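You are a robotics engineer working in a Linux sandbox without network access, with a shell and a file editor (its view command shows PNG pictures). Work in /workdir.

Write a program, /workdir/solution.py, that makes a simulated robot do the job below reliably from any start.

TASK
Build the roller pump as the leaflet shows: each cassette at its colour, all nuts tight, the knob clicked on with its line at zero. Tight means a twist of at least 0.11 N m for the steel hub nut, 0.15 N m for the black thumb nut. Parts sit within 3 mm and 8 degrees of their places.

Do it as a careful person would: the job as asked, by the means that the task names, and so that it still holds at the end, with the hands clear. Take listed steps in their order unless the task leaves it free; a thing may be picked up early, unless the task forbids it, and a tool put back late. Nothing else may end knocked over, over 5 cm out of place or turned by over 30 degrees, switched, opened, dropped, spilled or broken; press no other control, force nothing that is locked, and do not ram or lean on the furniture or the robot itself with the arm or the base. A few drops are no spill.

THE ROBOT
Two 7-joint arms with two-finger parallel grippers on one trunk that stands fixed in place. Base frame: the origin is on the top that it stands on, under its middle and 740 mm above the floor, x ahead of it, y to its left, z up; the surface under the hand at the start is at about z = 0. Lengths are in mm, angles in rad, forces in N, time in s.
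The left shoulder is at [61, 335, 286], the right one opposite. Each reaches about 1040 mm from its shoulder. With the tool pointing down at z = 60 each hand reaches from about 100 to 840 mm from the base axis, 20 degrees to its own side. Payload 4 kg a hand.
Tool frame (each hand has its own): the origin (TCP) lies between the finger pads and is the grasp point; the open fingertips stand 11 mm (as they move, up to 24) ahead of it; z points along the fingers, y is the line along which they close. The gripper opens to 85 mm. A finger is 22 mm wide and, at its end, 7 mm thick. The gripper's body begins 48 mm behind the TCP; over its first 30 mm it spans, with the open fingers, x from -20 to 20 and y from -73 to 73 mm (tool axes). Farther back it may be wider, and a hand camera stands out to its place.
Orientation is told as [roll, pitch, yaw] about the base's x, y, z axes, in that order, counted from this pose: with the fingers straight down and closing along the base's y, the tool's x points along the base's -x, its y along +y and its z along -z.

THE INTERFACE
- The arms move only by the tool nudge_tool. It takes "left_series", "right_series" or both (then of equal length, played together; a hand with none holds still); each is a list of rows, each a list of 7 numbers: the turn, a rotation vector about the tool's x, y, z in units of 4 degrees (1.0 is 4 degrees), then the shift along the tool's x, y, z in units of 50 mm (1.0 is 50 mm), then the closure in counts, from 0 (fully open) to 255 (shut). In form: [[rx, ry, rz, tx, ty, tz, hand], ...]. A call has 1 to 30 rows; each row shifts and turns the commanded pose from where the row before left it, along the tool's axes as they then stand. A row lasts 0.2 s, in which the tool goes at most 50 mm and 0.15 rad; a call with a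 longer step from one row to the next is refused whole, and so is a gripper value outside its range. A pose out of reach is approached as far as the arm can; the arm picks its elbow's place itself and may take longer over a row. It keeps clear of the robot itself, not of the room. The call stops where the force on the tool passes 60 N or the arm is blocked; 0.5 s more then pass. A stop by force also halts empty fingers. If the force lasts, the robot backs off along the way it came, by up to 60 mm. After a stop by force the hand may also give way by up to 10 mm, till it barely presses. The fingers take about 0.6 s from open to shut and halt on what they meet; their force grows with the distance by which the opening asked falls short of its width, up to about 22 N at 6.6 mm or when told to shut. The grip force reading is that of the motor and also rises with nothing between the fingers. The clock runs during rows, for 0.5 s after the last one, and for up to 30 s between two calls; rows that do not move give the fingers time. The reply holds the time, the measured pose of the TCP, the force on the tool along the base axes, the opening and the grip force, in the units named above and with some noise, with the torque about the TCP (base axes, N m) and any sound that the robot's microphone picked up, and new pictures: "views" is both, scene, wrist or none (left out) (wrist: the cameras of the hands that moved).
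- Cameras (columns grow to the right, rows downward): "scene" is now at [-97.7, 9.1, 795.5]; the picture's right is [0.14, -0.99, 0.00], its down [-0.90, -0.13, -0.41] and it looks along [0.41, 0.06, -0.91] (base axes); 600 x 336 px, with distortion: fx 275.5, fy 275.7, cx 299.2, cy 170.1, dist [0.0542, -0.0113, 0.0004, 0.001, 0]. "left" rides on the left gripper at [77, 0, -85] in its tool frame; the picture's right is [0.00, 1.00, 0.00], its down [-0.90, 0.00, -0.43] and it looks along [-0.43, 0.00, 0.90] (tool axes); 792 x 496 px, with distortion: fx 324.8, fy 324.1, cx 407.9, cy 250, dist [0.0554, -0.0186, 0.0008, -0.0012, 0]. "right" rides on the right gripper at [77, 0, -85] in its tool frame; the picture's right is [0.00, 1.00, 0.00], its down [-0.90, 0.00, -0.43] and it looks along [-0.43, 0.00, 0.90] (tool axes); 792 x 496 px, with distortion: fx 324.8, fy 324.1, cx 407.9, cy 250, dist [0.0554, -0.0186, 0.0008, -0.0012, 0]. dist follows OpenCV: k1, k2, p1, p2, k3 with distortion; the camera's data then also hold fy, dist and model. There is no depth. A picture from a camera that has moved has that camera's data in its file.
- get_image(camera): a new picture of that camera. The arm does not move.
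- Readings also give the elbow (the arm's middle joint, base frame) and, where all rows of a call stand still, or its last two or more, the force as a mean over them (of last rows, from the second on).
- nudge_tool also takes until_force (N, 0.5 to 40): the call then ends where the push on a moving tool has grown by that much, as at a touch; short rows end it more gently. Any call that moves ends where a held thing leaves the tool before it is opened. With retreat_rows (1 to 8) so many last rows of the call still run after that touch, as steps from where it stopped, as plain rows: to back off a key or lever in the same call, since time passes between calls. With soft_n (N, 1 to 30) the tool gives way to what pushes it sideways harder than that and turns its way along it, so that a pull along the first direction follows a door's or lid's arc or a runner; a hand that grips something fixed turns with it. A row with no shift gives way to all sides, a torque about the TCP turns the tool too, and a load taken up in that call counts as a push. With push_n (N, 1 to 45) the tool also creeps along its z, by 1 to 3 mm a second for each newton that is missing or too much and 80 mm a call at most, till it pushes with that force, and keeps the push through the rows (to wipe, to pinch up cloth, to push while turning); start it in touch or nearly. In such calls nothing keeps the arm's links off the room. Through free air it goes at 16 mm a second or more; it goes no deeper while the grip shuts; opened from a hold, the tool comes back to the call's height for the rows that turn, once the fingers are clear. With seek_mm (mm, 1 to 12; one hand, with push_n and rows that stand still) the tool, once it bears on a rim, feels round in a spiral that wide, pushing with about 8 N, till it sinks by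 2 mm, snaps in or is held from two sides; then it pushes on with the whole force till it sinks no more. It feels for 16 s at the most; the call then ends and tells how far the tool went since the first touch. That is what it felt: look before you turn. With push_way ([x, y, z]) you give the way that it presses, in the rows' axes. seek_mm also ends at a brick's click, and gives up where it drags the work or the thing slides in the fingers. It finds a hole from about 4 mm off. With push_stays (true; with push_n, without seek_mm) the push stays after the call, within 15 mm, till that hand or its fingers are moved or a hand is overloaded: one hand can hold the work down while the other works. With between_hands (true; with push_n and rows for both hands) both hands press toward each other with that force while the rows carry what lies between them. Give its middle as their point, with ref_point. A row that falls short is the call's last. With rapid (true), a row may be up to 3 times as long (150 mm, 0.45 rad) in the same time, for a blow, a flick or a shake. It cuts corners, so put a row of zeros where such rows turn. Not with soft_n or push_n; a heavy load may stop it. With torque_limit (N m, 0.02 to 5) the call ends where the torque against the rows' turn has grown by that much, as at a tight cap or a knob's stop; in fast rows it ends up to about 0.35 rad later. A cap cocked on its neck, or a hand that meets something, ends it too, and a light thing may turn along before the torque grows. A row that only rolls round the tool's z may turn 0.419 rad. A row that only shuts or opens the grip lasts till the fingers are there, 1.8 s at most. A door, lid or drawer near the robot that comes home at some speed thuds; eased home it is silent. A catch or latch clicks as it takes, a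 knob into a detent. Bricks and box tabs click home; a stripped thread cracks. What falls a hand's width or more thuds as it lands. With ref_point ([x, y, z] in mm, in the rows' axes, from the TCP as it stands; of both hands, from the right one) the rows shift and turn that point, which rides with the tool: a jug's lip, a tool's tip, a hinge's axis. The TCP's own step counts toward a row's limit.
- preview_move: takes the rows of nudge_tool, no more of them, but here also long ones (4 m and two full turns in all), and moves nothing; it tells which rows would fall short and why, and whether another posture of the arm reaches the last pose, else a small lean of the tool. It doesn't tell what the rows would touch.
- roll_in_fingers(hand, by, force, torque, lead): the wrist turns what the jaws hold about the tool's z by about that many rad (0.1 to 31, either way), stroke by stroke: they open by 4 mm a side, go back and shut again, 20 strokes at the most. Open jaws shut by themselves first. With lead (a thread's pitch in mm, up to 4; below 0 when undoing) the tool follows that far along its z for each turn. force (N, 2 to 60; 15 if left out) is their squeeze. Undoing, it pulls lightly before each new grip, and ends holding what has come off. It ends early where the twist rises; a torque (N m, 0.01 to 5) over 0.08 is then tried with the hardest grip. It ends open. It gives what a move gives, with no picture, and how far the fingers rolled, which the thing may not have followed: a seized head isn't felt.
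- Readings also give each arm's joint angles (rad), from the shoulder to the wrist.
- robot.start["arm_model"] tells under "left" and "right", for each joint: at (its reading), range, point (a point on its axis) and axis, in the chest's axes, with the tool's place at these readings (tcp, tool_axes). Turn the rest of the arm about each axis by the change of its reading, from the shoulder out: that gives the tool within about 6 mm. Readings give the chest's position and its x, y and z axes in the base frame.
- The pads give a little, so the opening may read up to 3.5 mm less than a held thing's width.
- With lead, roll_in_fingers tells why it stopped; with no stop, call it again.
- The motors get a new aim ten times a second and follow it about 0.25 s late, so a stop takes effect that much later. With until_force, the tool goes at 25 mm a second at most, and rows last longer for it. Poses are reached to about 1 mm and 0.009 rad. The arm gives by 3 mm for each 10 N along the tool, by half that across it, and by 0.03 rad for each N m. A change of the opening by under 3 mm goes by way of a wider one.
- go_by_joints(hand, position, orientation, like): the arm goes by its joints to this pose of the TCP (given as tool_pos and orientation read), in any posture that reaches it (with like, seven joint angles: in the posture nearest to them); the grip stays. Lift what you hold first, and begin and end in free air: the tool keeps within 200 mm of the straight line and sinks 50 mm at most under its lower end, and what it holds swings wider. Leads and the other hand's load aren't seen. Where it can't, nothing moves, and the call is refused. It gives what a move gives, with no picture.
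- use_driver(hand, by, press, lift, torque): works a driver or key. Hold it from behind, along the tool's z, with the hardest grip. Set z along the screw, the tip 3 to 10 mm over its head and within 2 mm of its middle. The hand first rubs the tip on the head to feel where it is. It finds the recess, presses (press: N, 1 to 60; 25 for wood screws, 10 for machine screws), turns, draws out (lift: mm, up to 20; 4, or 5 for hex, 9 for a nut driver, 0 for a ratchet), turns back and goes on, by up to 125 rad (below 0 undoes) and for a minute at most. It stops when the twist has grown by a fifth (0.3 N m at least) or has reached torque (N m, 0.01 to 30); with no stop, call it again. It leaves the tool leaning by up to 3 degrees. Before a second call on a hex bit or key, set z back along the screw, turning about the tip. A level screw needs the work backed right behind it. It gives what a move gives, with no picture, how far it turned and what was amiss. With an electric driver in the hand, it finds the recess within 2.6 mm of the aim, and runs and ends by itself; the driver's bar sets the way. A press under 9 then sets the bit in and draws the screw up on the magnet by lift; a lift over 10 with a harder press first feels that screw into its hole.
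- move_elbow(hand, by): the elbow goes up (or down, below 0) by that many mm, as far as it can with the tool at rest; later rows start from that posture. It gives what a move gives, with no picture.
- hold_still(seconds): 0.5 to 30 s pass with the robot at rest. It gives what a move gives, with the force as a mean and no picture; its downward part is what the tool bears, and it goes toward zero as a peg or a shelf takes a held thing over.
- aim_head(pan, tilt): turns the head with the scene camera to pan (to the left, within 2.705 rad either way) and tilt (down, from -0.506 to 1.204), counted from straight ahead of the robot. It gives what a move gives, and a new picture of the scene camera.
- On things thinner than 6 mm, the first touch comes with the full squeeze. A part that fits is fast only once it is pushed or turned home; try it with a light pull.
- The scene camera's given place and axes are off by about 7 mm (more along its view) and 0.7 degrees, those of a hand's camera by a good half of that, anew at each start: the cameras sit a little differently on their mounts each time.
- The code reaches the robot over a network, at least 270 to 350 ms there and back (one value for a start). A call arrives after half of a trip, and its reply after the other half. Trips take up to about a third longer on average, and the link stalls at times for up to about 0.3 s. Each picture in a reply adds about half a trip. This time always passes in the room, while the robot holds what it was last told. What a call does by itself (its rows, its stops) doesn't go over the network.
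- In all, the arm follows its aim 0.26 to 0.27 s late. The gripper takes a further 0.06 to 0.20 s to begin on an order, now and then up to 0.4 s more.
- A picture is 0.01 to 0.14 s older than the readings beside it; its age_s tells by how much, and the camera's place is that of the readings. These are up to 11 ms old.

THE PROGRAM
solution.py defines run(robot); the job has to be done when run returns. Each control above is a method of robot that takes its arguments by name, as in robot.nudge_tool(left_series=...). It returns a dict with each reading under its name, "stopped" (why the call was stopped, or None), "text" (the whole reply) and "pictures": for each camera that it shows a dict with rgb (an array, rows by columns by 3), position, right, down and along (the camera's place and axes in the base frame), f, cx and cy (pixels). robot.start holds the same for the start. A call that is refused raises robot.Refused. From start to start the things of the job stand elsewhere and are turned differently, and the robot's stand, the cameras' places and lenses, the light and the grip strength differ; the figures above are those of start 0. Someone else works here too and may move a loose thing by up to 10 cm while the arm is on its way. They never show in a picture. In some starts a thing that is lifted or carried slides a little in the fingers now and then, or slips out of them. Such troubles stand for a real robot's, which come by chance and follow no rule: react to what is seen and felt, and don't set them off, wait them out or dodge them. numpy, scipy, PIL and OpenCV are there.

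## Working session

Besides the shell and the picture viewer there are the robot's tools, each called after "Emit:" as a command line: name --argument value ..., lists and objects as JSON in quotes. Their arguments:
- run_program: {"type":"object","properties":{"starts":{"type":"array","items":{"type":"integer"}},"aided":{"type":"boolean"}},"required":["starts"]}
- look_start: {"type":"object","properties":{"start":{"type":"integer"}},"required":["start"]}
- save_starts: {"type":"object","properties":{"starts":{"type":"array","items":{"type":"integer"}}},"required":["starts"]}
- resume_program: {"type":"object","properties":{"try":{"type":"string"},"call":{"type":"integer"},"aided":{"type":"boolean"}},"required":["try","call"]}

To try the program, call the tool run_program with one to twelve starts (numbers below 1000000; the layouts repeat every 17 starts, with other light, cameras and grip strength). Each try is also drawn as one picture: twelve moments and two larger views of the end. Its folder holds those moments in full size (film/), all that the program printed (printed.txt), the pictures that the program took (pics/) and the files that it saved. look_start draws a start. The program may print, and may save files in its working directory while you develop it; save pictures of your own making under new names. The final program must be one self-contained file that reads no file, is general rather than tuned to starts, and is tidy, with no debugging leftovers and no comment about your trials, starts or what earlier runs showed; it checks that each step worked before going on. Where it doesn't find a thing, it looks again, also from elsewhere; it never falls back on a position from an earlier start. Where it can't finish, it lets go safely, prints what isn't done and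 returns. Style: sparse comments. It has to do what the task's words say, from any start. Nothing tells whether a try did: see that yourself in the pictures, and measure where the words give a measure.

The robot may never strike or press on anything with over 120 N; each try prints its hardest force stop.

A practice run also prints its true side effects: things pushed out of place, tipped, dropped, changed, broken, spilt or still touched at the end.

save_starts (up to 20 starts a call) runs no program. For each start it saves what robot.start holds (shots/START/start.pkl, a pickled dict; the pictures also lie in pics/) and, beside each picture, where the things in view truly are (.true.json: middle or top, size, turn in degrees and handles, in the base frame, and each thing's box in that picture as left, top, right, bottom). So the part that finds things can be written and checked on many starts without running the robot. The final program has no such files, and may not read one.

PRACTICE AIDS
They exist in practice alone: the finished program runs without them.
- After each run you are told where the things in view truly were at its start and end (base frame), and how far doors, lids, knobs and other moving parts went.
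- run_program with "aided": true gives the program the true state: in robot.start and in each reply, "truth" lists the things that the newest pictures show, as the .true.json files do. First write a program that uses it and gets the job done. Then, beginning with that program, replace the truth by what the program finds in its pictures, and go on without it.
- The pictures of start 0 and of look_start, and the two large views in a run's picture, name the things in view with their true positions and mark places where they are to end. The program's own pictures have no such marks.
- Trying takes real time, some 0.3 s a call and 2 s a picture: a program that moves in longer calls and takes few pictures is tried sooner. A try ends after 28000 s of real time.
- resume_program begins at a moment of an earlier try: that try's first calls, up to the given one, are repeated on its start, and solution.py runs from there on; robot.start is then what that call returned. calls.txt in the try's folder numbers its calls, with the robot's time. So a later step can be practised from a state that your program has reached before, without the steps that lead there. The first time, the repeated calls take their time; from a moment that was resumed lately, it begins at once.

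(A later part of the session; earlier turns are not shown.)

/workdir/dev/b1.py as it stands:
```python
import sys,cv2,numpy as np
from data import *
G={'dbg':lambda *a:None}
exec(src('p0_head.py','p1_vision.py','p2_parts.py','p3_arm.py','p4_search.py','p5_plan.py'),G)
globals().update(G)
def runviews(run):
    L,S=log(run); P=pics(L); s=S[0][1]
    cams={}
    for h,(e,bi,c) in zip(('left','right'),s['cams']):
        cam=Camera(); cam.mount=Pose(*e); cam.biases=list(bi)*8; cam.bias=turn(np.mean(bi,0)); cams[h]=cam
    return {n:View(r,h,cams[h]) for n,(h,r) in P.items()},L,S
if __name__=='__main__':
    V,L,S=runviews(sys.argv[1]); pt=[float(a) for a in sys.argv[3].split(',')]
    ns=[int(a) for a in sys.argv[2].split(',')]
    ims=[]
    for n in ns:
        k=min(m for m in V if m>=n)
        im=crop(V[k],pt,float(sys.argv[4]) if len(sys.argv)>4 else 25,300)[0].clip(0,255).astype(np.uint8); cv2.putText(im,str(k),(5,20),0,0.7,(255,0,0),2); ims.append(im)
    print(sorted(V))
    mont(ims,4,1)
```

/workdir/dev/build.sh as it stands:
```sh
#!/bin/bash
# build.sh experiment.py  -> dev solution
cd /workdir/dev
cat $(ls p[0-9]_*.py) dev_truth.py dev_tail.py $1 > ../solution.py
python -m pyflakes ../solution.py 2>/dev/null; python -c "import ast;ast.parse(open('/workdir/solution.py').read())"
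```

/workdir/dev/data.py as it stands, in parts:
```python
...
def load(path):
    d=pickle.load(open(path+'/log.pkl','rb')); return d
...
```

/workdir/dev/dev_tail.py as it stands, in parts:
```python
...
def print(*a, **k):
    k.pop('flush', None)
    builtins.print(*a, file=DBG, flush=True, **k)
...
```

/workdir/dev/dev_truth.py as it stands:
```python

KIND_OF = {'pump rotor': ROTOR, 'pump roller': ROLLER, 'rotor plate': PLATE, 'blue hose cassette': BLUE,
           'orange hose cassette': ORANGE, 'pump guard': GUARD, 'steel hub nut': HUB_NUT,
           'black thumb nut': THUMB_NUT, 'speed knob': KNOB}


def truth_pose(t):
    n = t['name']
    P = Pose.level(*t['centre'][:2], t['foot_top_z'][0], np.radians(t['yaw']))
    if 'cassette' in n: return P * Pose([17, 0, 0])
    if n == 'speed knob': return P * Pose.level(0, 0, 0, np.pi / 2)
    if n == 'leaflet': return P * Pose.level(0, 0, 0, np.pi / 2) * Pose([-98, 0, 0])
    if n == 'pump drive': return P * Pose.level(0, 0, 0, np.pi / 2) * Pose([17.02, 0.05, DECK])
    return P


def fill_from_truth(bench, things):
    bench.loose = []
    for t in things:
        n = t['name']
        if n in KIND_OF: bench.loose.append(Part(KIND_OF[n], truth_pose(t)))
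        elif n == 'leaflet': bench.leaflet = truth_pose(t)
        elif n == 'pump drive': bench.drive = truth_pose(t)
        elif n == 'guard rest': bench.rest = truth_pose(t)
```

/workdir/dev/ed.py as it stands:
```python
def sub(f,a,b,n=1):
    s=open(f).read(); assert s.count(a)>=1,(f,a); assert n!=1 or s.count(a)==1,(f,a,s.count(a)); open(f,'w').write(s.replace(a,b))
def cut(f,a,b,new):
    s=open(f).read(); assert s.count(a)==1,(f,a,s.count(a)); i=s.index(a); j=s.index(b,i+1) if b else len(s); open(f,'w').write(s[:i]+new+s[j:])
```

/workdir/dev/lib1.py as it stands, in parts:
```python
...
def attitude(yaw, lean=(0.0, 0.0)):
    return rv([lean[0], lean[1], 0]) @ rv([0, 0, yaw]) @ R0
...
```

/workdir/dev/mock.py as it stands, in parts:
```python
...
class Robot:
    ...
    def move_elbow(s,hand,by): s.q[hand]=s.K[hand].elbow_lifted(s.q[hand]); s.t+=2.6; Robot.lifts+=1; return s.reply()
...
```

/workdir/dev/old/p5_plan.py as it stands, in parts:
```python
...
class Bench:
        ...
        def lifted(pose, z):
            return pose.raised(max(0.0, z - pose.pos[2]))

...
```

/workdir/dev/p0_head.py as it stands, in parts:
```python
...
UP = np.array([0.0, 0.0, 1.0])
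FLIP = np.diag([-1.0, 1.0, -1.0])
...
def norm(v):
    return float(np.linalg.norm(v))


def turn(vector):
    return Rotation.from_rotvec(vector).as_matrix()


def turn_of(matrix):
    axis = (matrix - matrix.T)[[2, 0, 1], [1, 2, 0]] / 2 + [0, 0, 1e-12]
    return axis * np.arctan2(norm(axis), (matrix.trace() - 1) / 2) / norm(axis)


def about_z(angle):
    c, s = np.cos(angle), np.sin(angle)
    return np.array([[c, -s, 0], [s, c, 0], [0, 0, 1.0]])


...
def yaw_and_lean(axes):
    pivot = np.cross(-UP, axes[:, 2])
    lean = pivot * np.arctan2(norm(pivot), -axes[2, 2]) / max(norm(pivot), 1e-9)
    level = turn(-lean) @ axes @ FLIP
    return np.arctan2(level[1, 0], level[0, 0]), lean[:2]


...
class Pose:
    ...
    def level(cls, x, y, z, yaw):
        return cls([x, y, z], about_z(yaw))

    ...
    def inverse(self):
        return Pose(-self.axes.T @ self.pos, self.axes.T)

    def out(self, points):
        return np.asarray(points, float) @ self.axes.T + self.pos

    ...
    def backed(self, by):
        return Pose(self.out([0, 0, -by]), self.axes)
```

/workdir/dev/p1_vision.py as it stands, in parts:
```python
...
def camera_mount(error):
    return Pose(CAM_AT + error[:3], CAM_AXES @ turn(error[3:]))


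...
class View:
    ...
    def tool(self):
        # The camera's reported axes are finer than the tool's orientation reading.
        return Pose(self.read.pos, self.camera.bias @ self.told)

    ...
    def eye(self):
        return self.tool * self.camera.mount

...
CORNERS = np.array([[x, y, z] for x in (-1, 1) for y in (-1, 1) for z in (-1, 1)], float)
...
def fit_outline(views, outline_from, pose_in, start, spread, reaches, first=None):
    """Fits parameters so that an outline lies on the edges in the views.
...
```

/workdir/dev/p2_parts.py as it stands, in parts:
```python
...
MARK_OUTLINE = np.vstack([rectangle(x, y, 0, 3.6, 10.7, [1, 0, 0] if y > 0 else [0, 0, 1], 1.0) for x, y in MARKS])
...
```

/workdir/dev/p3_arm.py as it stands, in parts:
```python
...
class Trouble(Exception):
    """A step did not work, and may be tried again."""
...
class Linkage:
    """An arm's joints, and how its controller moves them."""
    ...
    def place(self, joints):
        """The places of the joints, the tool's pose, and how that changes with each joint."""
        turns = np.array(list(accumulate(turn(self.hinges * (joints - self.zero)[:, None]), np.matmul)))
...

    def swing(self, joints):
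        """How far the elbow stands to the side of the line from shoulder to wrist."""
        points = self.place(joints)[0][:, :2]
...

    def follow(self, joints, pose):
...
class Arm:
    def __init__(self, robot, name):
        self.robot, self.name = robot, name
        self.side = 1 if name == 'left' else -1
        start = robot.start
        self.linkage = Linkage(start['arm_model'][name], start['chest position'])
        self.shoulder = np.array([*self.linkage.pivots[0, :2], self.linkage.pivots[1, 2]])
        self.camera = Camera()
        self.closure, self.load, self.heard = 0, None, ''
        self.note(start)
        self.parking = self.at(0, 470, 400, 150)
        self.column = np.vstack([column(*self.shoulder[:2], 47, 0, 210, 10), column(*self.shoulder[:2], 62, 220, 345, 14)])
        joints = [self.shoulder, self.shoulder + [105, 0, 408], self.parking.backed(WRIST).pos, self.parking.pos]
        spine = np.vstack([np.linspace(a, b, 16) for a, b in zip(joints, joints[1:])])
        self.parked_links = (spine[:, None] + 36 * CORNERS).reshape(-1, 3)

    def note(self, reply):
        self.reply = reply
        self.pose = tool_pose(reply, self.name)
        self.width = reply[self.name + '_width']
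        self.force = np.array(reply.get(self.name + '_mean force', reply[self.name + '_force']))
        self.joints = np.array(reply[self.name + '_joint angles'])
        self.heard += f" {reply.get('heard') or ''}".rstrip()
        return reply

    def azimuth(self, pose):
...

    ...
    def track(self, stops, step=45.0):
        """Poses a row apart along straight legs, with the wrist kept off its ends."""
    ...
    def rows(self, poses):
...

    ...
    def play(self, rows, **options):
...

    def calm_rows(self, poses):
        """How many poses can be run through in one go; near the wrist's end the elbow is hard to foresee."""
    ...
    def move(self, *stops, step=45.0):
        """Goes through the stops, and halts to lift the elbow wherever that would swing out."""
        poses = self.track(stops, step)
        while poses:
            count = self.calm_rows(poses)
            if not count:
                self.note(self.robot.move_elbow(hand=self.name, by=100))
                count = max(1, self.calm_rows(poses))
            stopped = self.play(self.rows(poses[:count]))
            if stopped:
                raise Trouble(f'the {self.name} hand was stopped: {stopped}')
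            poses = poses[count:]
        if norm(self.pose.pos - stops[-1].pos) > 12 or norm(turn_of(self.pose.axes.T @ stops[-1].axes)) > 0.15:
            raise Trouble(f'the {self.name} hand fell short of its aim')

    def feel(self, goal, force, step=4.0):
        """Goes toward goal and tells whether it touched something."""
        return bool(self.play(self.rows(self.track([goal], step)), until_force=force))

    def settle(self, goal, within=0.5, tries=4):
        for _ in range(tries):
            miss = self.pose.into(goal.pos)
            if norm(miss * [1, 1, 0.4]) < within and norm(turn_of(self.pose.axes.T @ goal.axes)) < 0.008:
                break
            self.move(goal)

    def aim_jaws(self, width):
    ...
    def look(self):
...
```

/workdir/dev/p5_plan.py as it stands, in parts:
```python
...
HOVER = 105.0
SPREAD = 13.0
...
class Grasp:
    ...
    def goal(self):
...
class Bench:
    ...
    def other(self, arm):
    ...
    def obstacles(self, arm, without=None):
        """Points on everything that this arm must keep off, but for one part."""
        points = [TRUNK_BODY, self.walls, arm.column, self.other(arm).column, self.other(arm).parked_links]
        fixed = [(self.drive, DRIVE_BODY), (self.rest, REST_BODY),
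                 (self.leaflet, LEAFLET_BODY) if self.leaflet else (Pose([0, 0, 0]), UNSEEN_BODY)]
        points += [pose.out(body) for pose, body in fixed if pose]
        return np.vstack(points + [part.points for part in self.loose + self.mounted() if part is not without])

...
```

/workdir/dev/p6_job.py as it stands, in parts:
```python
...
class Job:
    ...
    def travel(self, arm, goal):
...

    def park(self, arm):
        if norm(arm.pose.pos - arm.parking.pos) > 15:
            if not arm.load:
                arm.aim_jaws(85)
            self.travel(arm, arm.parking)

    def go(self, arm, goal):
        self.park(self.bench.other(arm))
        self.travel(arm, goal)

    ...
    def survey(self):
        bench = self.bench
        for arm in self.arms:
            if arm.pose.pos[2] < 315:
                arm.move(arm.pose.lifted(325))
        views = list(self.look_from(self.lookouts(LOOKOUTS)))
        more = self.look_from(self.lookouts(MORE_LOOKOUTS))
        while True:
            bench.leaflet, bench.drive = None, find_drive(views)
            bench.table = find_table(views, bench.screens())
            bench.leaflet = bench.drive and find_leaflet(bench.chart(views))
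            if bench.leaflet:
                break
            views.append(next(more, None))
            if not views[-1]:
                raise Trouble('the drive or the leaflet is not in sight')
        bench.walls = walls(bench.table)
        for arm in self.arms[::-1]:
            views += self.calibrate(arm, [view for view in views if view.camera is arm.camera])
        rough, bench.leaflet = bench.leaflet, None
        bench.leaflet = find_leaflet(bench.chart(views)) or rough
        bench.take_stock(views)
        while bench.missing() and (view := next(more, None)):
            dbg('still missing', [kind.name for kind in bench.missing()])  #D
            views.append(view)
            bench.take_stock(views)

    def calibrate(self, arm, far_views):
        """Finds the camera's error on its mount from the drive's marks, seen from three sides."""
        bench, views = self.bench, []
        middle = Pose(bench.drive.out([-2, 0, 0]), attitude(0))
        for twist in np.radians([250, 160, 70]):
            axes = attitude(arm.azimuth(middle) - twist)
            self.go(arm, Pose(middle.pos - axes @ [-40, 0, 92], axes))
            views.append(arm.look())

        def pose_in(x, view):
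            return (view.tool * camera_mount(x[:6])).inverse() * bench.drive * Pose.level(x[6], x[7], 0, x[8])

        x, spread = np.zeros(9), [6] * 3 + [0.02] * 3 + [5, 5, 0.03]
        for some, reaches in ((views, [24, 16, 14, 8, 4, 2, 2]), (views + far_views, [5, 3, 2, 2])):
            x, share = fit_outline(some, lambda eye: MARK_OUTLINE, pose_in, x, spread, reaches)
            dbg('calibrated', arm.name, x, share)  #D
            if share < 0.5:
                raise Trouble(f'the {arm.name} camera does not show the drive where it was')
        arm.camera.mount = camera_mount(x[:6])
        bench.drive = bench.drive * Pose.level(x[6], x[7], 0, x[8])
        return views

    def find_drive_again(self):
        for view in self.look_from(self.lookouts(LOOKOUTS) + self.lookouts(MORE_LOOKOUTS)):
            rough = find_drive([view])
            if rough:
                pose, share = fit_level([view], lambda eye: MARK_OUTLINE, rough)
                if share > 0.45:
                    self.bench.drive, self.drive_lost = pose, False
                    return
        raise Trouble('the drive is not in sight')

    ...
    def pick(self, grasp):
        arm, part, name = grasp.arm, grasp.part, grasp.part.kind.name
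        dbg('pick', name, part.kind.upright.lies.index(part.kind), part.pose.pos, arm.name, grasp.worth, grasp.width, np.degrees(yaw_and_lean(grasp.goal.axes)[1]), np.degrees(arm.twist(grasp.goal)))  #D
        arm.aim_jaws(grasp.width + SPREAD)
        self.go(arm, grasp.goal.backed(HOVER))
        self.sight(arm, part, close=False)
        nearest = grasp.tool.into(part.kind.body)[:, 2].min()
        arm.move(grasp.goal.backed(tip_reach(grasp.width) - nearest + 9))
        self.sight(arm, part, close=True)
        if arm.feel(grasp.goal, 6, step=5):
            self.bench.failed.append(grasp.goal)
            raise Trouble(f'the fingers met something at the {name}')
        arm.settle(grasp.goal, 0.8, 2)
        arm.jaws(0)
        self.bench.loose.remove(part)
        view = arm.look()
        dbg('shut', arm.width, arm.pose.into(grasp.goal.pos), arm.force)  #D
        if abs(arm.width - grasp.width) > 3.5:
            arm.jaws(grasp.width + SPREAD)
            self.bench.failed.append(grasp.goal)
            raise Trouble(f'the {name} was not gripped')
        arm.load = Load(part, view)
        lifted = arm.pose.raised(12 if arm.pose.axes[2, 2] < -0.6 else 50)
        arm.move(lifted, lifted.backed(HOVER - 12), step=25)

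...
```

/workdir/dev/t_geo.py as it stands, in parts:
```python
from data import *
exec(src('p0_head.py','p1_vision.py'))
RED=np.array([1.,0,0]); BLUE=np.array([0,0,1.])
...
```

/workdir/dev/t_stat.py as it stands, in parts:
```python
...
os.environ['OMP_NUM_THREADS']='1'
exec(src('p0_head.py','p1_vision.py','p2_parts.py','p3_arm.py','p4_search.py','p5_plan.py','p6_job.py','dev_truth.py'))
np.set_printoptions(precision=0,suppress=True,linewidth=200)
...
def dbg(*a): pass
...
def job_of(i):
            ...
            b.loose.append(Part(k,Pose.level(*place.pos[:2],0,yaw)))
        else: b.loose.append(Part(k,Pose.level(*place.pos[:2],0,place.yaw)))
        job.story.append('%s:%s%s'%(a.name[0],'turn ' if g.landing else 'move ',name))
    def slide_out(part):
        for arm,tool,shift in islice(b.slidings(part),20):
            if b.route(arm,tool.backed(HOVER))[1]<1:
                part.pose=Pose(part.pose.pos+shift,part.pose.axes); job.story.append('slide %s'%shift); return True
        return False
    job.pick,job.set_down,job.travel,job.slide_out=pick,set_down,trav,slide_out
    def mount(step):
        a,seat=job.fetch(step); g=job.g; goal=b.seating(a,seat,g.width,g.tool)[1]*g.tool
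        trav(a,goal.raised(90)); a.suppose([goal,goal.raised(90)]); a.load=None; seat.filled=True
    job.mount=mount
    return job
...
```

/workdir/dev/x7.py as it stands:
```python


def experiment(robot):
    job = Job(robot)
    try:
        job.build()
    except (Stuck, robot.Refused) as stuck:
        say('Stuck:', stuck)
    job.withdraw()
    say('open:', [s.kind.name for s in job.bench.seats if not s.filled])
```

```bash
cd /workdir; head -60 runs/018_start131/dbg.txt | cut -c1-260; grep -n -B12 -A12 "fell short" runs/018_start137/dbg.txt | cut -c1-300 | head -70
```

```text
[2 6] risk 0.73 [ 2.18 -0.59  1.31  1.76  0.57  1.55  2.21]
   <3 move_elbow> left hand out of reach, approached as far as the arm can: row 1
   <12 move_elbow> left hand out of reach, approached as far as the arm can: row 1
   <14 move_elbow> left hand out of reach, approached as far as the arm can: row 1
   <18 move_elbow> left hand out of reach, approached as far as the arm can: row 1
[27 61] leaflet score 0.87
   <33 move_elbow> right hand out of reach, approached as far as the arm can: row 1
[35 79] calibrated right [ 2.24 -0.14  0.43 -0.01  0.01  0.   -1.46 -2.31 -0.  ] 0.95
[35 79] calibrated right [ 2.49 -0.46  0.71 -0.01  0.01 -0.   -1.42 -2.31  0.  ] 0.97
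[36 84] risk 1.87 [ 2.66 -0.46  2.35  1.09  0.32  1.72 -0.73]
   <38 move_elbow> left hand out of reach, approached as far as the arm can: row 1
   <39 nudge_tool> left hand out of reach, approached as far as the arm can: row 8 (row 8: joint 1 at its end (1 is at the shoulder); short by 20.0 mm and 0.087 rad)
   <40 move_elbow> left hand out of reach, approached as far as the arm can: row 1
Trying again: row 1 steps farther than a row can; nothing moved
[41 94]   at left [347.8  33.2 200. ] [-0.51 -0.03] 85.10 [-0.1 -0.2 -0.3]
   <44 move_elbow> left hand out of reach, approached as far as the arm can: row 1
   <46 move_elbow> left hand out of reach, approached as far as the arm can: row 1
   <48 move_elbow> left hand out of reach, approached as far as the arm can: row 1
[49 104] risk 1.40 [ 3.04 -0.5   1.79  1.55  0.49  1.48  0.26]
   <50 move_elbow> left hand out of reach, approached as far as the arm can: row 1
   <52 move_elbow> left hand out of reach, approached as far as the arm can: row 1
   <54 move_elbow> left hand out of reach, approached as far as the arm can: row 1
   <60 move_elbow> left hand out of reach, approached as far as the arm can: row 1
   <63 move_elbow> left hand out of reach, approached as far as the arm can: row 1
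[65 135] risk 0.55 [ 1.74 -0.22  1.55  1.83  0.22  1.33 -0.24]
[74 157] leaflet score 0.87
   <78 move_elbow> right hand out of reach, approached as far as the arm can: row 1
   <82 move_elbow> right hand out of reach, approached as far as the arm can: row 1
[84 178] calibrated right [ 2.26 -0.2   0.6  -0.01  0.01  0.    0.25 -0.05 -0.01] 0.95
[84 178] calibrated right [ 2.12 -0.41  0.37 -0.01  0.01 -0.    0.24 -0.05 -0.  ] 0.97
[85 183] risk 1.81 [ 2.54 -0.53  2.06  1.1   0.47  1.75 -0.86]
   <86 move_elbow> left hand out of reach, approached as far as the arm can: row 1
   <88 move_elbow> left hand out of reach, approached as far as the arm can: row 1
   <90 move_elbow> left hand out of reach, approached as far as the arm can: row 1
   <91 nudge_tool> left hand out of reach, approached as far as the arm can: row 1 (row 1: joint 1 at its end (1 is at the shoulder); short by 8.0 mm and 0.052 rad)
   <92 move_elbow> left hand out of reach, approached as far as the arm can: row 1
Trying again: row 1 steps farther than a row can; nothing moved
[93 196]   at left [287.   45.4 195.5] [0.17 0.23] 85.10 [-0.1 -0.6 -0.5]
   <96 move_elbow> left hand out of reach, approached as far as the arm can: row 1
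   <98 move_elbow> left hand out of reach, approached as far as the arm can: row 1
   <100 move_elbow> left hand out of reach, approached as far as the arm can: row 1
[101 206] risk 0.59 [ 2.99 -0.33  1.8   1.67  0.32  1.41  0.05]
   <107 move_elbow> left hand out of reach, approached as far as the arm can: row 1
[118 253] leaflet score 0.87
   <124 move_elbow> right hand out of reach, approached as far as the arm can: row 1
[126 271] calibrated right [ 2.52 -0.27  0.6  -0.01  0.01  0.    0.06 -0.09 -0.  ] 0.96
[126 271] calibrated right [ 2.56 -0.48  0.48 -0.01  0.01 -0.    0.05 -0.11 -0.  ] 0.98
[127 276] risk 1.81 [ 2.53 -0.53  2.05  1.11  0.47  1.75 -0.85]
   <128 move_elbow> left hand out of reach, approached as far as the arm can: row 1
   <131 move_elbow> left hand out of reach, approached as far as the arm can: row 1
   <133 move_elbow> left hand out of reach, approached as far as the arm can: row 1
   <135 move_elbow> left hand out of reach, approached as far as the arm can: row 1
   <137 move_elbow> left hand out of reach, approached as far as the arm can: row 1
   <138 nudge_tool> left hand out of reach, approached as far as the arm can: row 1 (row 1: joint 1 at its end (1 is at the shoulder); short by 9.0 mm and 0.052 rad)
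   <139 move_elbow> left hand out of reach, approached as far as the arm can: row 1
Trying again: row 1 steps farther than a row can; nothing moved
[140 293]   at left [390.2  30.3 239.3] [-0.05 -0.25] 85.10 [-0.2 -0.8  0.4]
   <143 move_elbow> left hand out of reach, approached as far as the arm can: row 1
   <145 move_elbow> left hand out of reach, approached as far as the arm can: row 1
[146 301] risk 1.47 [ 3.06 -0.73  1.6   1.44  0.73  1.65 -0.07]
170-[322 793] felt [-0.5  -0.33  5.  ] [ 0.5 -0.6  0.3]
171-[323 796] started [-0.5   2.17  4.9 ] [-2.4  1.1  2.7]
172-   <326 roll_in_fingers> fingers rolled: 12.497 | strokes: 6
173-[326 860] rolled [ 0.2  0.  24.3] [-0.14 -0.04 -0.07] 37.10
174-   <327 roll_in_fingers> fingers rolled: 12.497 | strokes: 6
175-[327 920] rolled [ 0.2  0.  23.1] [-0.07 -0.16 -0.07] 37.70
176-   <328 roll_in_fingers> fingers rolled: 9.215 | strokes: 6 | stopped: the twist at the wrist rose to the torque asked for
177-[328 975] rolled [ 0.5  0.3 22. ] [ 0.13 -0.08  0.18] 37.70
178-[330 977] on post (array([ 0.2 ,  0.11, -0.  ]), np.float64(0.0), np.float64(0.68))
179-[330 977] CHECKPOINT seat 10
180-[330 977] pick thumb nut 0 [ 226.12 -329.63    0.  ] left 3.02 24 [0. 0.] 179.13
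181-   <332 nudge_tool> left hand out of reach, approached as far as the arm can: row 18 (row 18: the arm would meet the other arm; short by 37.0 mm and 0.052 rad)
182:Trying again: the left hand fell short of its aim
183-[332 987]   at left [ 240.6 -298.3  144.7] [0.11 0.04] 37.20 [ 0.3  0.4 -0.4]
184-   <335 nudge_tool> left hand out of reach, approached as far as the arm can: row 1 (row 1: the arm would meet the other arm; short by 14.0 mm and 0.0 rad)
185-[335 991] pick thumb nut 0 [ 226.12 -329.63    0.  ] left 3.02 24 [0. 0.] 179.13
186-   <336 nudge_tool> left hand out of reach, approached as far as the arm can: row 1 (row 1: the arm would meet the other arm; short by 37.0 mm and 0.052 rad)
187:Trying again: the left hand fell short of its aim
188-[336 994]   at left [ 240.2 -298.5  145.8] [0.11 0.04] 37.30 [ 0.3 -0.4  0.1]
189-   <339 nudge_tool> left hand out of reach, approached as far as the arm can: row 1 (row 1: the arm would meet the other arm; short by 15.0 mm and 0.0 rad)
190-[339 998] pick thumb nut 0 [ 226.12 -329.63    0.  ] left 3.02 24 [0. 0.] 179.13
191-   <340 nudge_tool> left hand out of reach, approached as far as the arm can: row 1 (row 1: the arm would meet the other arm; short by 36.0 mm and 0.052 rad)
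192:Trying again: the left hand fell short of its aim
193-[340 1000]   at left [ 240.2 -298.4  145.7] [0.11 0.04] 37.10 [ 0.2 -0.2 -0.3]
194-   <343 nudge_tool> left hand out of reach, approached as far as the arm can: row 1 (row 1: the arm would meet the other arm; short by 15.0 mm and 0.0 rad)
195-[343 1004] pick thumb nut 0 [ 226.12 -329.63    0.  ] left 3.02 24 [0. 0.] 179.13
196-   <344 nudge_tool> left hand out of reach, approached as far as the arm can: row 1 (row 1: the arm would meet the other arm; short by 38.0 mm and 0.052 rad)
197:Trying again: the left hand fell short of its aim
198-[344 1006]   at left [ 240.2 -298.4  145.6] [0.11 0.04] 37.30 [-0.4 -0.4  0.6]
199-   <347 nudge_tool> left hand out of reach, approached as far as the arm can: row 1 (row 1: the arm would meet the other arm; short by 15.0 mm and 0.0 rad)
200-[347 1010] pick thumb nut 0 [ 226.12 -329.63    0.  ] left 3.02 24 [0. 0.] 179.13
201-   <348 nudge_tool> left hand out of reach, approached as far as the arm can: row 1 (row 1: the arm would meet the other arm; short by 37.0 mm and 0.052 rad)
202:Trying again: the left hand fell short of its aim
203-[348 1012]   at left [ 240.2 -298.6  146.5] [0.07 0.14] 37.40 [-0.3  0.3  0.1]
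204-   <351 nudge_tool> left hand out of reach, approached as far as the arm can: row 1 (row 1: the arm would meet the other arm; short by 16.0 mm and 0.0 rad)
205-[351 1016] pick thumb nut 0 [ 226.12 -329.63    0.  ] left 3.02 24 [0. 0.] 179.13
206-   <352 nudge_tool> left hand out of reach, approached as far as the arm can: row 1 (row 1: the arm would meet the other arm; short by 36.0 mm and 0.052 rad)
207:Trying again: the left hand fell short of its aim
208-[352 1018]   at left [ 240.2 -298.5  146.5] [0.07 0.14] 37.20 [-0.1 -1.   0.1]
209-   <355 nudge_tool> left hand out of reach, approached as far as the arm can: row 1 (row 1: the arm would meet the other arm; short by 15.0 mm and 0.0 rad)
210-[355 1022] pick thumb nut 0 [ 226.12 -329.63    0.  ] left 3.02 24 [0. 0.] 179.13
211-   <356 nudge_tool> left hand out of reach, approached as far as the arm can: row 1 (row 1: the arm would meet the other arm; short by 38.0 mm and 0.052 rad)
212:Trying again: the left hand fell short of its aim
213-[356 1024]   at left [ 240.2 -298.6  146.4] [0.07 0.14] 37.10 [-0.6  0.2 -0.1]
214-   <359 nudge_tool> left hand out of reach, approached as far as the arm can: row 1 (row 1: the arm would meet the other arm; short by 15.0 mm and 0.0 rad)
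215-[359 1028] pick thumb nut 0 [ 226.12 -329.63    0.  ] left 3.02 24 [0. 0.] 179.13
216-   <360 nudge_tool> left hand out of reach, approached as far as the arm can: row 1 (row 1: the arm would meet the other arm; short by 36.0 mm and 0.052 rad)
217:Trying again: the left hand fell short of its aim
218-[360 1030]   at left [ 240.2 -298.6  146.4] [0.07 0.14] 37.20 [-0.1  0.6 -0.2]
219-   <363 nudge_tool> left hand out of reach, approached as far as the arm can: row 1 (row 1: the arm would meet the other arm; short by 16.0 mm and 0.0 rad)
220-Stuck: too many tries
221-open: ['thumb nut', 'knob']
222-cpu 70.252760045
```

```bash
cd /workdir/dev; export OMP_NUM_THREADS=1 OPENBLAS_NUM_THREADS=1; python - <<'E'
from ed import *
f='p3_arm.py'
cut(f,"        joints = [self.shoulder, self.shoulder + [105","    def note(self, reply):",'''        self.easy_joints = np.array([0, 0.38, 0, 1.09, 0, 1.67, -0.52 * self.side])

    @property
    def parked(self):
        return norm(self.pose.pos - self.parking.pos) < 15

    def parked_links(self):
        joints = self.linkage.place(self.joints if self.parked else self.easy_joints)[0][1::2]
        spine = np.vstack([np.linspace(a, b, 16) for a, b in zip(joints, joints[1:])])
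        return (spine[:, None] + 46 * np.vstack([np.eye(3), -np.eye(3), CORNERS / np.sqrt(3)])).reshape(-1, 3)

''')
cut(f,"        poses = self.track(stops, step)\n        while poses:","    def feel(self, goal",'''        poses = self.track(stops, step)
        while poses:
            count = self.calm_rows(poses)
            if not count:
                self.lift_elbow()
                count = max(1, self.calm_rows(poses))
            stopped, aim = self.play(self.rows(poses[:count])), poses[count - 1]
            if stopped:
                raise Trouble(f'the {self.name} hand was stopped: {stopped}')
            if norm(self.pose.pos - aim.pos) > 12 or norm(turn_of(self.pose.axes.T @ aim.axes)) > 0.15:
                raise Trouble(f'the {self.name} hand fell short of its aim')
            poses = poses[count:]

    def lift_elbow(self):
        self.note(self.robot.move_elbow(hand=self.name, by=100))

    def unwind(self):
        """Parks an arm whose shoulder is turned the wrong way round, in its easy posture."""
        if self.joints[1] < -0.1 or abs(self.joints[2]) > 1.9:
            self.move(self.pose.lifted(self.parking.pos[2]))
            self.note(self.robot.go_by_joints(hand=self.name, position=self.parking.pos.tolist(), like=self.easy_joints.tolist(),
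                                              orientation=[0, 0, float(yaw_and_lean(self.parking.axes)[0])]))

''')
sub('p5_plan.py','self.other(arm).parked_links]','self.other(arm).parked_links()]')
f='p6_job.py'
cut(f,"    def park(self, arm):","    def go(self, arm",'''    def park(self, arm):
        if not arm.parked:
            if not arm.load:
                arm.aim_jaws(85)
            self.travel(arm, arm.parking)
            if arm.linkage.swing(arm.joints) > 0.45 * Linkage.SWING:
                arm.lift_elbow()

''')
sub(f,"""                arm.move(arm.pose.lifted(325))
""","""                arm.move(arm.pose.lifted(325))
            arm.unwind()
""")
sub(f,"""        for arm in self.arms[::-1]:
            views += self.calibrate(arm, [view for view in views if view.camera is arm.camera])
""","""        views += self.calibrate(views)
""")
cut(f,"    def calibrate(self, arm","    def find_drive_again",'''    def calibrate(self, far):
        """Finds the drive's pose and the cameras' errors on their mounts from near views of its marks; gives these."""
        bench, near = self.bench, []
        middle = Pose(bench.drive.out([-2, 0, 0]), attitude(0))
        for arm, twist in product(self.arms[::-1], np.radians([250, 160, 70])):
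            axes = attitude(arm.azimuth(middle) - twist)
            self.go(arm, Pose(middle.pos - axes @ [-40, 0, 92], axes))
            near.append(arm.look())

        def pose_in(x, view):
            error = x[3:9] if view.camera is self.arms[0].camera else x[9:]
            return (view.tool * camera_mount(error)).inverse() * bench.drive * Pose.level(x[0], x[1], 0, x[2])

        # Only far views tell a camera's roll from the drive's turn.
        x = np.zeros(15)
        for views, roll, reaches in ((near, 0.002, [24, 16, 14, 8, 4, 2, 2]), (near + far, 0.01, [9, 6, 4, 3, 2, 2])):
            x, share = fit_outline(views, lambda eye: MARK_OUTLINE, pose_in, np.zeros(15),
                                   [5, 5, 0.03, *[6, 6, 6, 0.01, 0.01, roll] * 2], reaches, x)
            dbg('calibrated', x, share)  #D
            if share < 0.65:
                raise Trouble('the drive does not show where it was')
        for arm, error in zip(self.arms, x[3:].reshape(2, 6)):
            arm.camera.mount = camera_mount(error)
        bench.drive = bench.drive * Pose.level(x[0], x[1], 0, x[2])
        return near

''')
sub(f,"""        arm.aim_jaws(grasp.width + SPREAD)
        self.go(arm, grasp.goal.backed(HOVER))
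""","""        self.bench.failed.append(grasp.goal)  # until the part is in the hand
        arm.aim_jaws(grasp.width + SPREAD)
        self.go(arm, grasp.goal.backed(HOVER))
""")
sub(f,"""            self.bench.failed.append(grasp.goal)
            raise Trouble(f'the fingers met""","""            raise Trouble(f'the fingers met""")
sub(f,"""            self.bench.failed.append(grasp.goal)
            raise Trouble(f'the {name} was not gripped')
""","""            raise Trouble(f'the {name} was not gripped')
        self.bench.failed.pop()
""")
E
python - <<'E'
from b1 import *
np.set_printoptions(precision=2,suppress=True,linewidth=200)
class R: start=pickle.load(open('/workdir/shots/0/start.pkl','rb'))
for h in('left','right'):
    a=Arm(R,h); p,tool,_=a.linkage.place(a.easy_joints); print(p[1::2],a.parking.pos,turn_of(tool.axes@a.parking.axes.T), yaw_and_lean(a.parking.axes), Rotation.from_matrix(a.parking.axes@FLIP).as_euler('xyz'))
LAY=pickle.load(open('layouts.pkl','rb'))
print([ [t['centre'][:2] for t in LAY[i] if t['name']=='pump drive'][0] for i in range(17)])
E
tail -22 t_stat.py
```

```text
[[ 60.11 335.31 285.9 ]
 [216.17 335.24 676.68]
 [528.98 328.76 708.27]
 [529.44 328.54 398.77]] [530.1 329.9 400. ] [-0. -0. -0.] (np.float64(-2.6179938779914944), array([ 0., -0.])) [ 0.    0.   -2.62]
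[[  60.08 -335.5   285.9 ]
 [ 216.18 -335.51  676.64]
 [ 528.99 -328.91  708.31]
 [ 529.38 -328.7   398.81]] [ 530.1 -330.1  400. ] [ 0. -0. -0.] (np.float64(-2.6179938779914944), array([ 0., -0.])) [ 0.    0.   -2.62]
[[323.0, 0.0], [273.0, -50.0], [323.0, -200.0], [323.0, 0.0], [273.0, -150.0], [323.0, 0.0], [273.0, -150.0], [323.0, 0.0], [273.0, -50.0], [323.0, -200.0], [323.0, -200.0], [323.0, -50.0], [323.0, -100.0], [223.0, 0.0], [323.0, -100.0], [273.0, 0.0], [323.0, -200.0]]
        s.filled=True; b.loose.remove([p for p in b.loose if p.kind is s.kind][0])
    old=[p for p in b.loose if p.kind is seat.kind][0]; b.loose.remove(old)
    lie=seat.kind.lies[int(rng.integers(len(seat.kind.lies)))]
    tree=cKDTree(b.obstacles(job.arms[0]))
    while True:
        at=old.pose.pos+rng.uniform(0,.8)*(b.drive.pos-old.pose.pos)+rng.normal(0,45,3)
        part=Part(lie,Pose.level(*at[:2],0,rng.uniform(0,TAU))); dr=b.drive.into(part.pose.pos)
        if tree.query(part.points)[0].min()>5 and not(-92<dr[0]<58 and abs(dr[1])<80) and b.leaflet.into(part.pose.pos)[0]<0: break
    b.loose.append(part); gap=tree.query(part.points)[0].min(); ok=True
    try: job.mount(step); job.park(job.last_arm)
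    except (Trouble,Stuck) as e: job.story.append('FAIL'); ok=False
    return n,ok,lie.name,lie.upright.lies.index(lie),part.pose.pos[:2],round(gap),job.story,round(time.time()-t0)
if __name__=='__main__':
    with mp.Pool(2) as P:
        if sys.argv[1]=='plain':
            for r in P.imap(plain,[*range(15),16]): print(r,flush=True)
        else:
            res=[]
            for r in P.imap(tipped,[int(a) for a in sys.argv[2:]] if len(sys.argv)>3 else range(int(sys.argv[2]))):
                res.append(r)
                if not r[1] or r[-1]>25 or len(r[-2])>2 or 'RISK' in str(r): print(r,flush=True)
            print(np.mean([r[1] for r in res]),np.mean([r[-1] for r in res]))
```

```bash
cd /workdir/dev; export OMP_NUM_THREADS=1 OPENBLAS_NUM_THREADS=1; python - <<'E'
from b1 import *
np.set_printoptions(precision=0,suppress=True,linewidth=200)
class R: start=pickle.load(open('/workdir/shots/0/start.pkl','rb'))
S=pickle.load(open('/workdir/shots/509/start.pkl','rb'))
for h,q in(('left',[ 2.18,-0.59,1.31,1.76,0.57,1.55,2.21]),('right',S['right_joint angles'])):
    a=Arm(R,h); q=np.array(q); print(q.round(2).tolist())
    p,tool,_=a.linkage.place(q)
    for pose in a.track([tool]) if 0 else np.linspace(0,1,5): q=a.linkage.follow(q,Pose(tool.pos+pose*(400-tool.pos[2])*UP,tool.axes))
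    print(q.round(2).tolist())
    for t in np.linspace(0,1,6):
        p,tool,_=a.linkage.place(q+t*(a.easy_joints-q)); print(p[3],p[5],p[7],np.degrees(yaw_and_lean(tool.axes)[1]))
E
sed -i 's/    job.pick,job.set_down,job.travel,job.slide_out=pick,set_down,trav,slide_out/    job.pick,job.set_down,job.travel,job.slide_out=pick,set_down,trav,slide_out\n    for a in job.arms: a.lift_elbow=lambda a=a:setattr(a,"joints",a.linkage.elbow_lifted(a.joints))/' t_stat.py
time python t_stat.py plain
```

```text
[2.18, -0.59, 1.31, 1.76, 0.57, 1.55, 2.21]
[2.18, -0.53, 1.26, 1.55, 0.52, 1.74, 2.27]
[188. 496. 651.] [383. 257. 709.] [384. 256. 400.] [-0. -0.]
[ 92. 466. 683.] [323. 274. 776.] [376. 273. 471.] [ -0. -10.]
[ 50. 396. 701.] [305. 242. 803.] [381. 265. 504.] [  4. -14.]
[ 71. 327. 707.] [350. 212. 795.] [416. 255. 496.] [  8. -13.]
[139. 299. 698.] [440. 232. 760.] [474. 273. 455.] [ 8. -6.]
[216. 335. 677.] [529. 329. 708.] [529. 329. 399.] [-0. -0.]
[1.89, -0.58, 1.1, 1.8, 0.51, 1.62, 2.31]
[1.89, -0.54, 1.06, 1.65, 0.48, 1.75, 2.34]
[ 135. -529.  649.] [ 346. -304.  709.] [ 346. -304.  400.] [ 0. -0.]
[  59. -474.  682.] [ 302. -293.  766.] [ 345. -301.  459.] [-2. -8.]
[  37. -396.  701.] [ 302. -252.  790.] [ 363. -282.  488.] [ -6. -11.]
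[  69. -330.  707.] [ 356. -224.  784.] [ 407. -269.  482.] [ -8. -10.]
[ 139. -305.  698.] [ 443. -244.  754.] [ 468. -282.  448.] [-7. -5.]
[ 216. -336.  677.] [ 529. -329.  708.] [ 529. -329.  399.] [ 0. -0.]
(0, [], 6)
(1, ['r:move roller0', 'r:move orange cassette0', 'r:move thumb nut0'], 9)
(2, ['r:move plate0', 'l:move blue cassette0', 'r:move orange cassette0'], 9)
(3, ['l:move roller0', 'r:move orange cassette0', 'r:move thumb nut0'], 7)
(4, ['l:move blue cassette0', 'l:move orange cassette0', 'r:move thumb nut0'], 9)
(5, ['l:move roller0', 'r:move blue cassette0', 'r:move orange cassette0'], 9)
(6, ['r:move blue cassette0', 'r:move orange cassette0'], 9)
(7, ['l:move roller0', 'r:move orange cassette0'], 7)
(8, ['r:move roller0', 'r:move orange cassette0'], 7)
(9, ['r:move blue cassette0', 'r:move orange cassette0'], 7)
(10, ['l:move roller0', 'r:move orange cassette0', 'r:move guard0'], 8)
(11, ['l:move rotor0', 'r:move orange cassette0', 'r:move thumb nut0'], 8)
(12, ['r:move blue cassette0', 'r:move orange cassette0'], 7)
(13, ['r:move roller0', 'r:move roller0', 'l:move orange cassette0', 'r:move thumb nut0', 'r:move thumb nut0'], 11)
(14, ['r:move orange cassette0'], 6)
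(16, ['r:move blue cassette0', 'r:move orange cassette0'], 7)
real	1m5.473s
user	2m4.549s
sys	0m0.356s
```

```bash
cd /workdir/dev; export OMP_NUM_THREADS=1 OPENBLAS_NUM_THREADS=1; ./build.sh x7.py; python mock.py 1 | tail -3; python mock.py 13 | tail -3
```

```text
open: []
cpu 13.923320055007935 t 482.3499999999951 lifts 3
open: []
cpu 12.466960191726685 t 536.7499999999978 lifts 2
<string>:33: RuntimeWarning: invalid value encountered in divide
```

```bash
cd /workdir/dev; export OMP_NUM_THREADS=1 OPENBLAS_NUM_THREADS=1; python - <<'E'
from ed import *
cut('p0_head.py',"    axis = (matrix - matrix.T)","def about_z",'''    axis = (matrix - matrix.T)[[2, 0, 1], [1, 2, 0]] / 2
    sine = norm(axis)
    return np.arctan2(sine, (matrix.trace() - 1) / 2) * (axis / sine if sine else UP)


''')
E
./build.sh x7.py; python mock.py 1 | tail -3; python mock.py 13 | tail -3
```

```text
open: []
cpu 12.998636484146118 t 482.94999999999504 lifts 3
open: []
cpu 12.397813081741333 t 536.7499999999978 lifts 2
```

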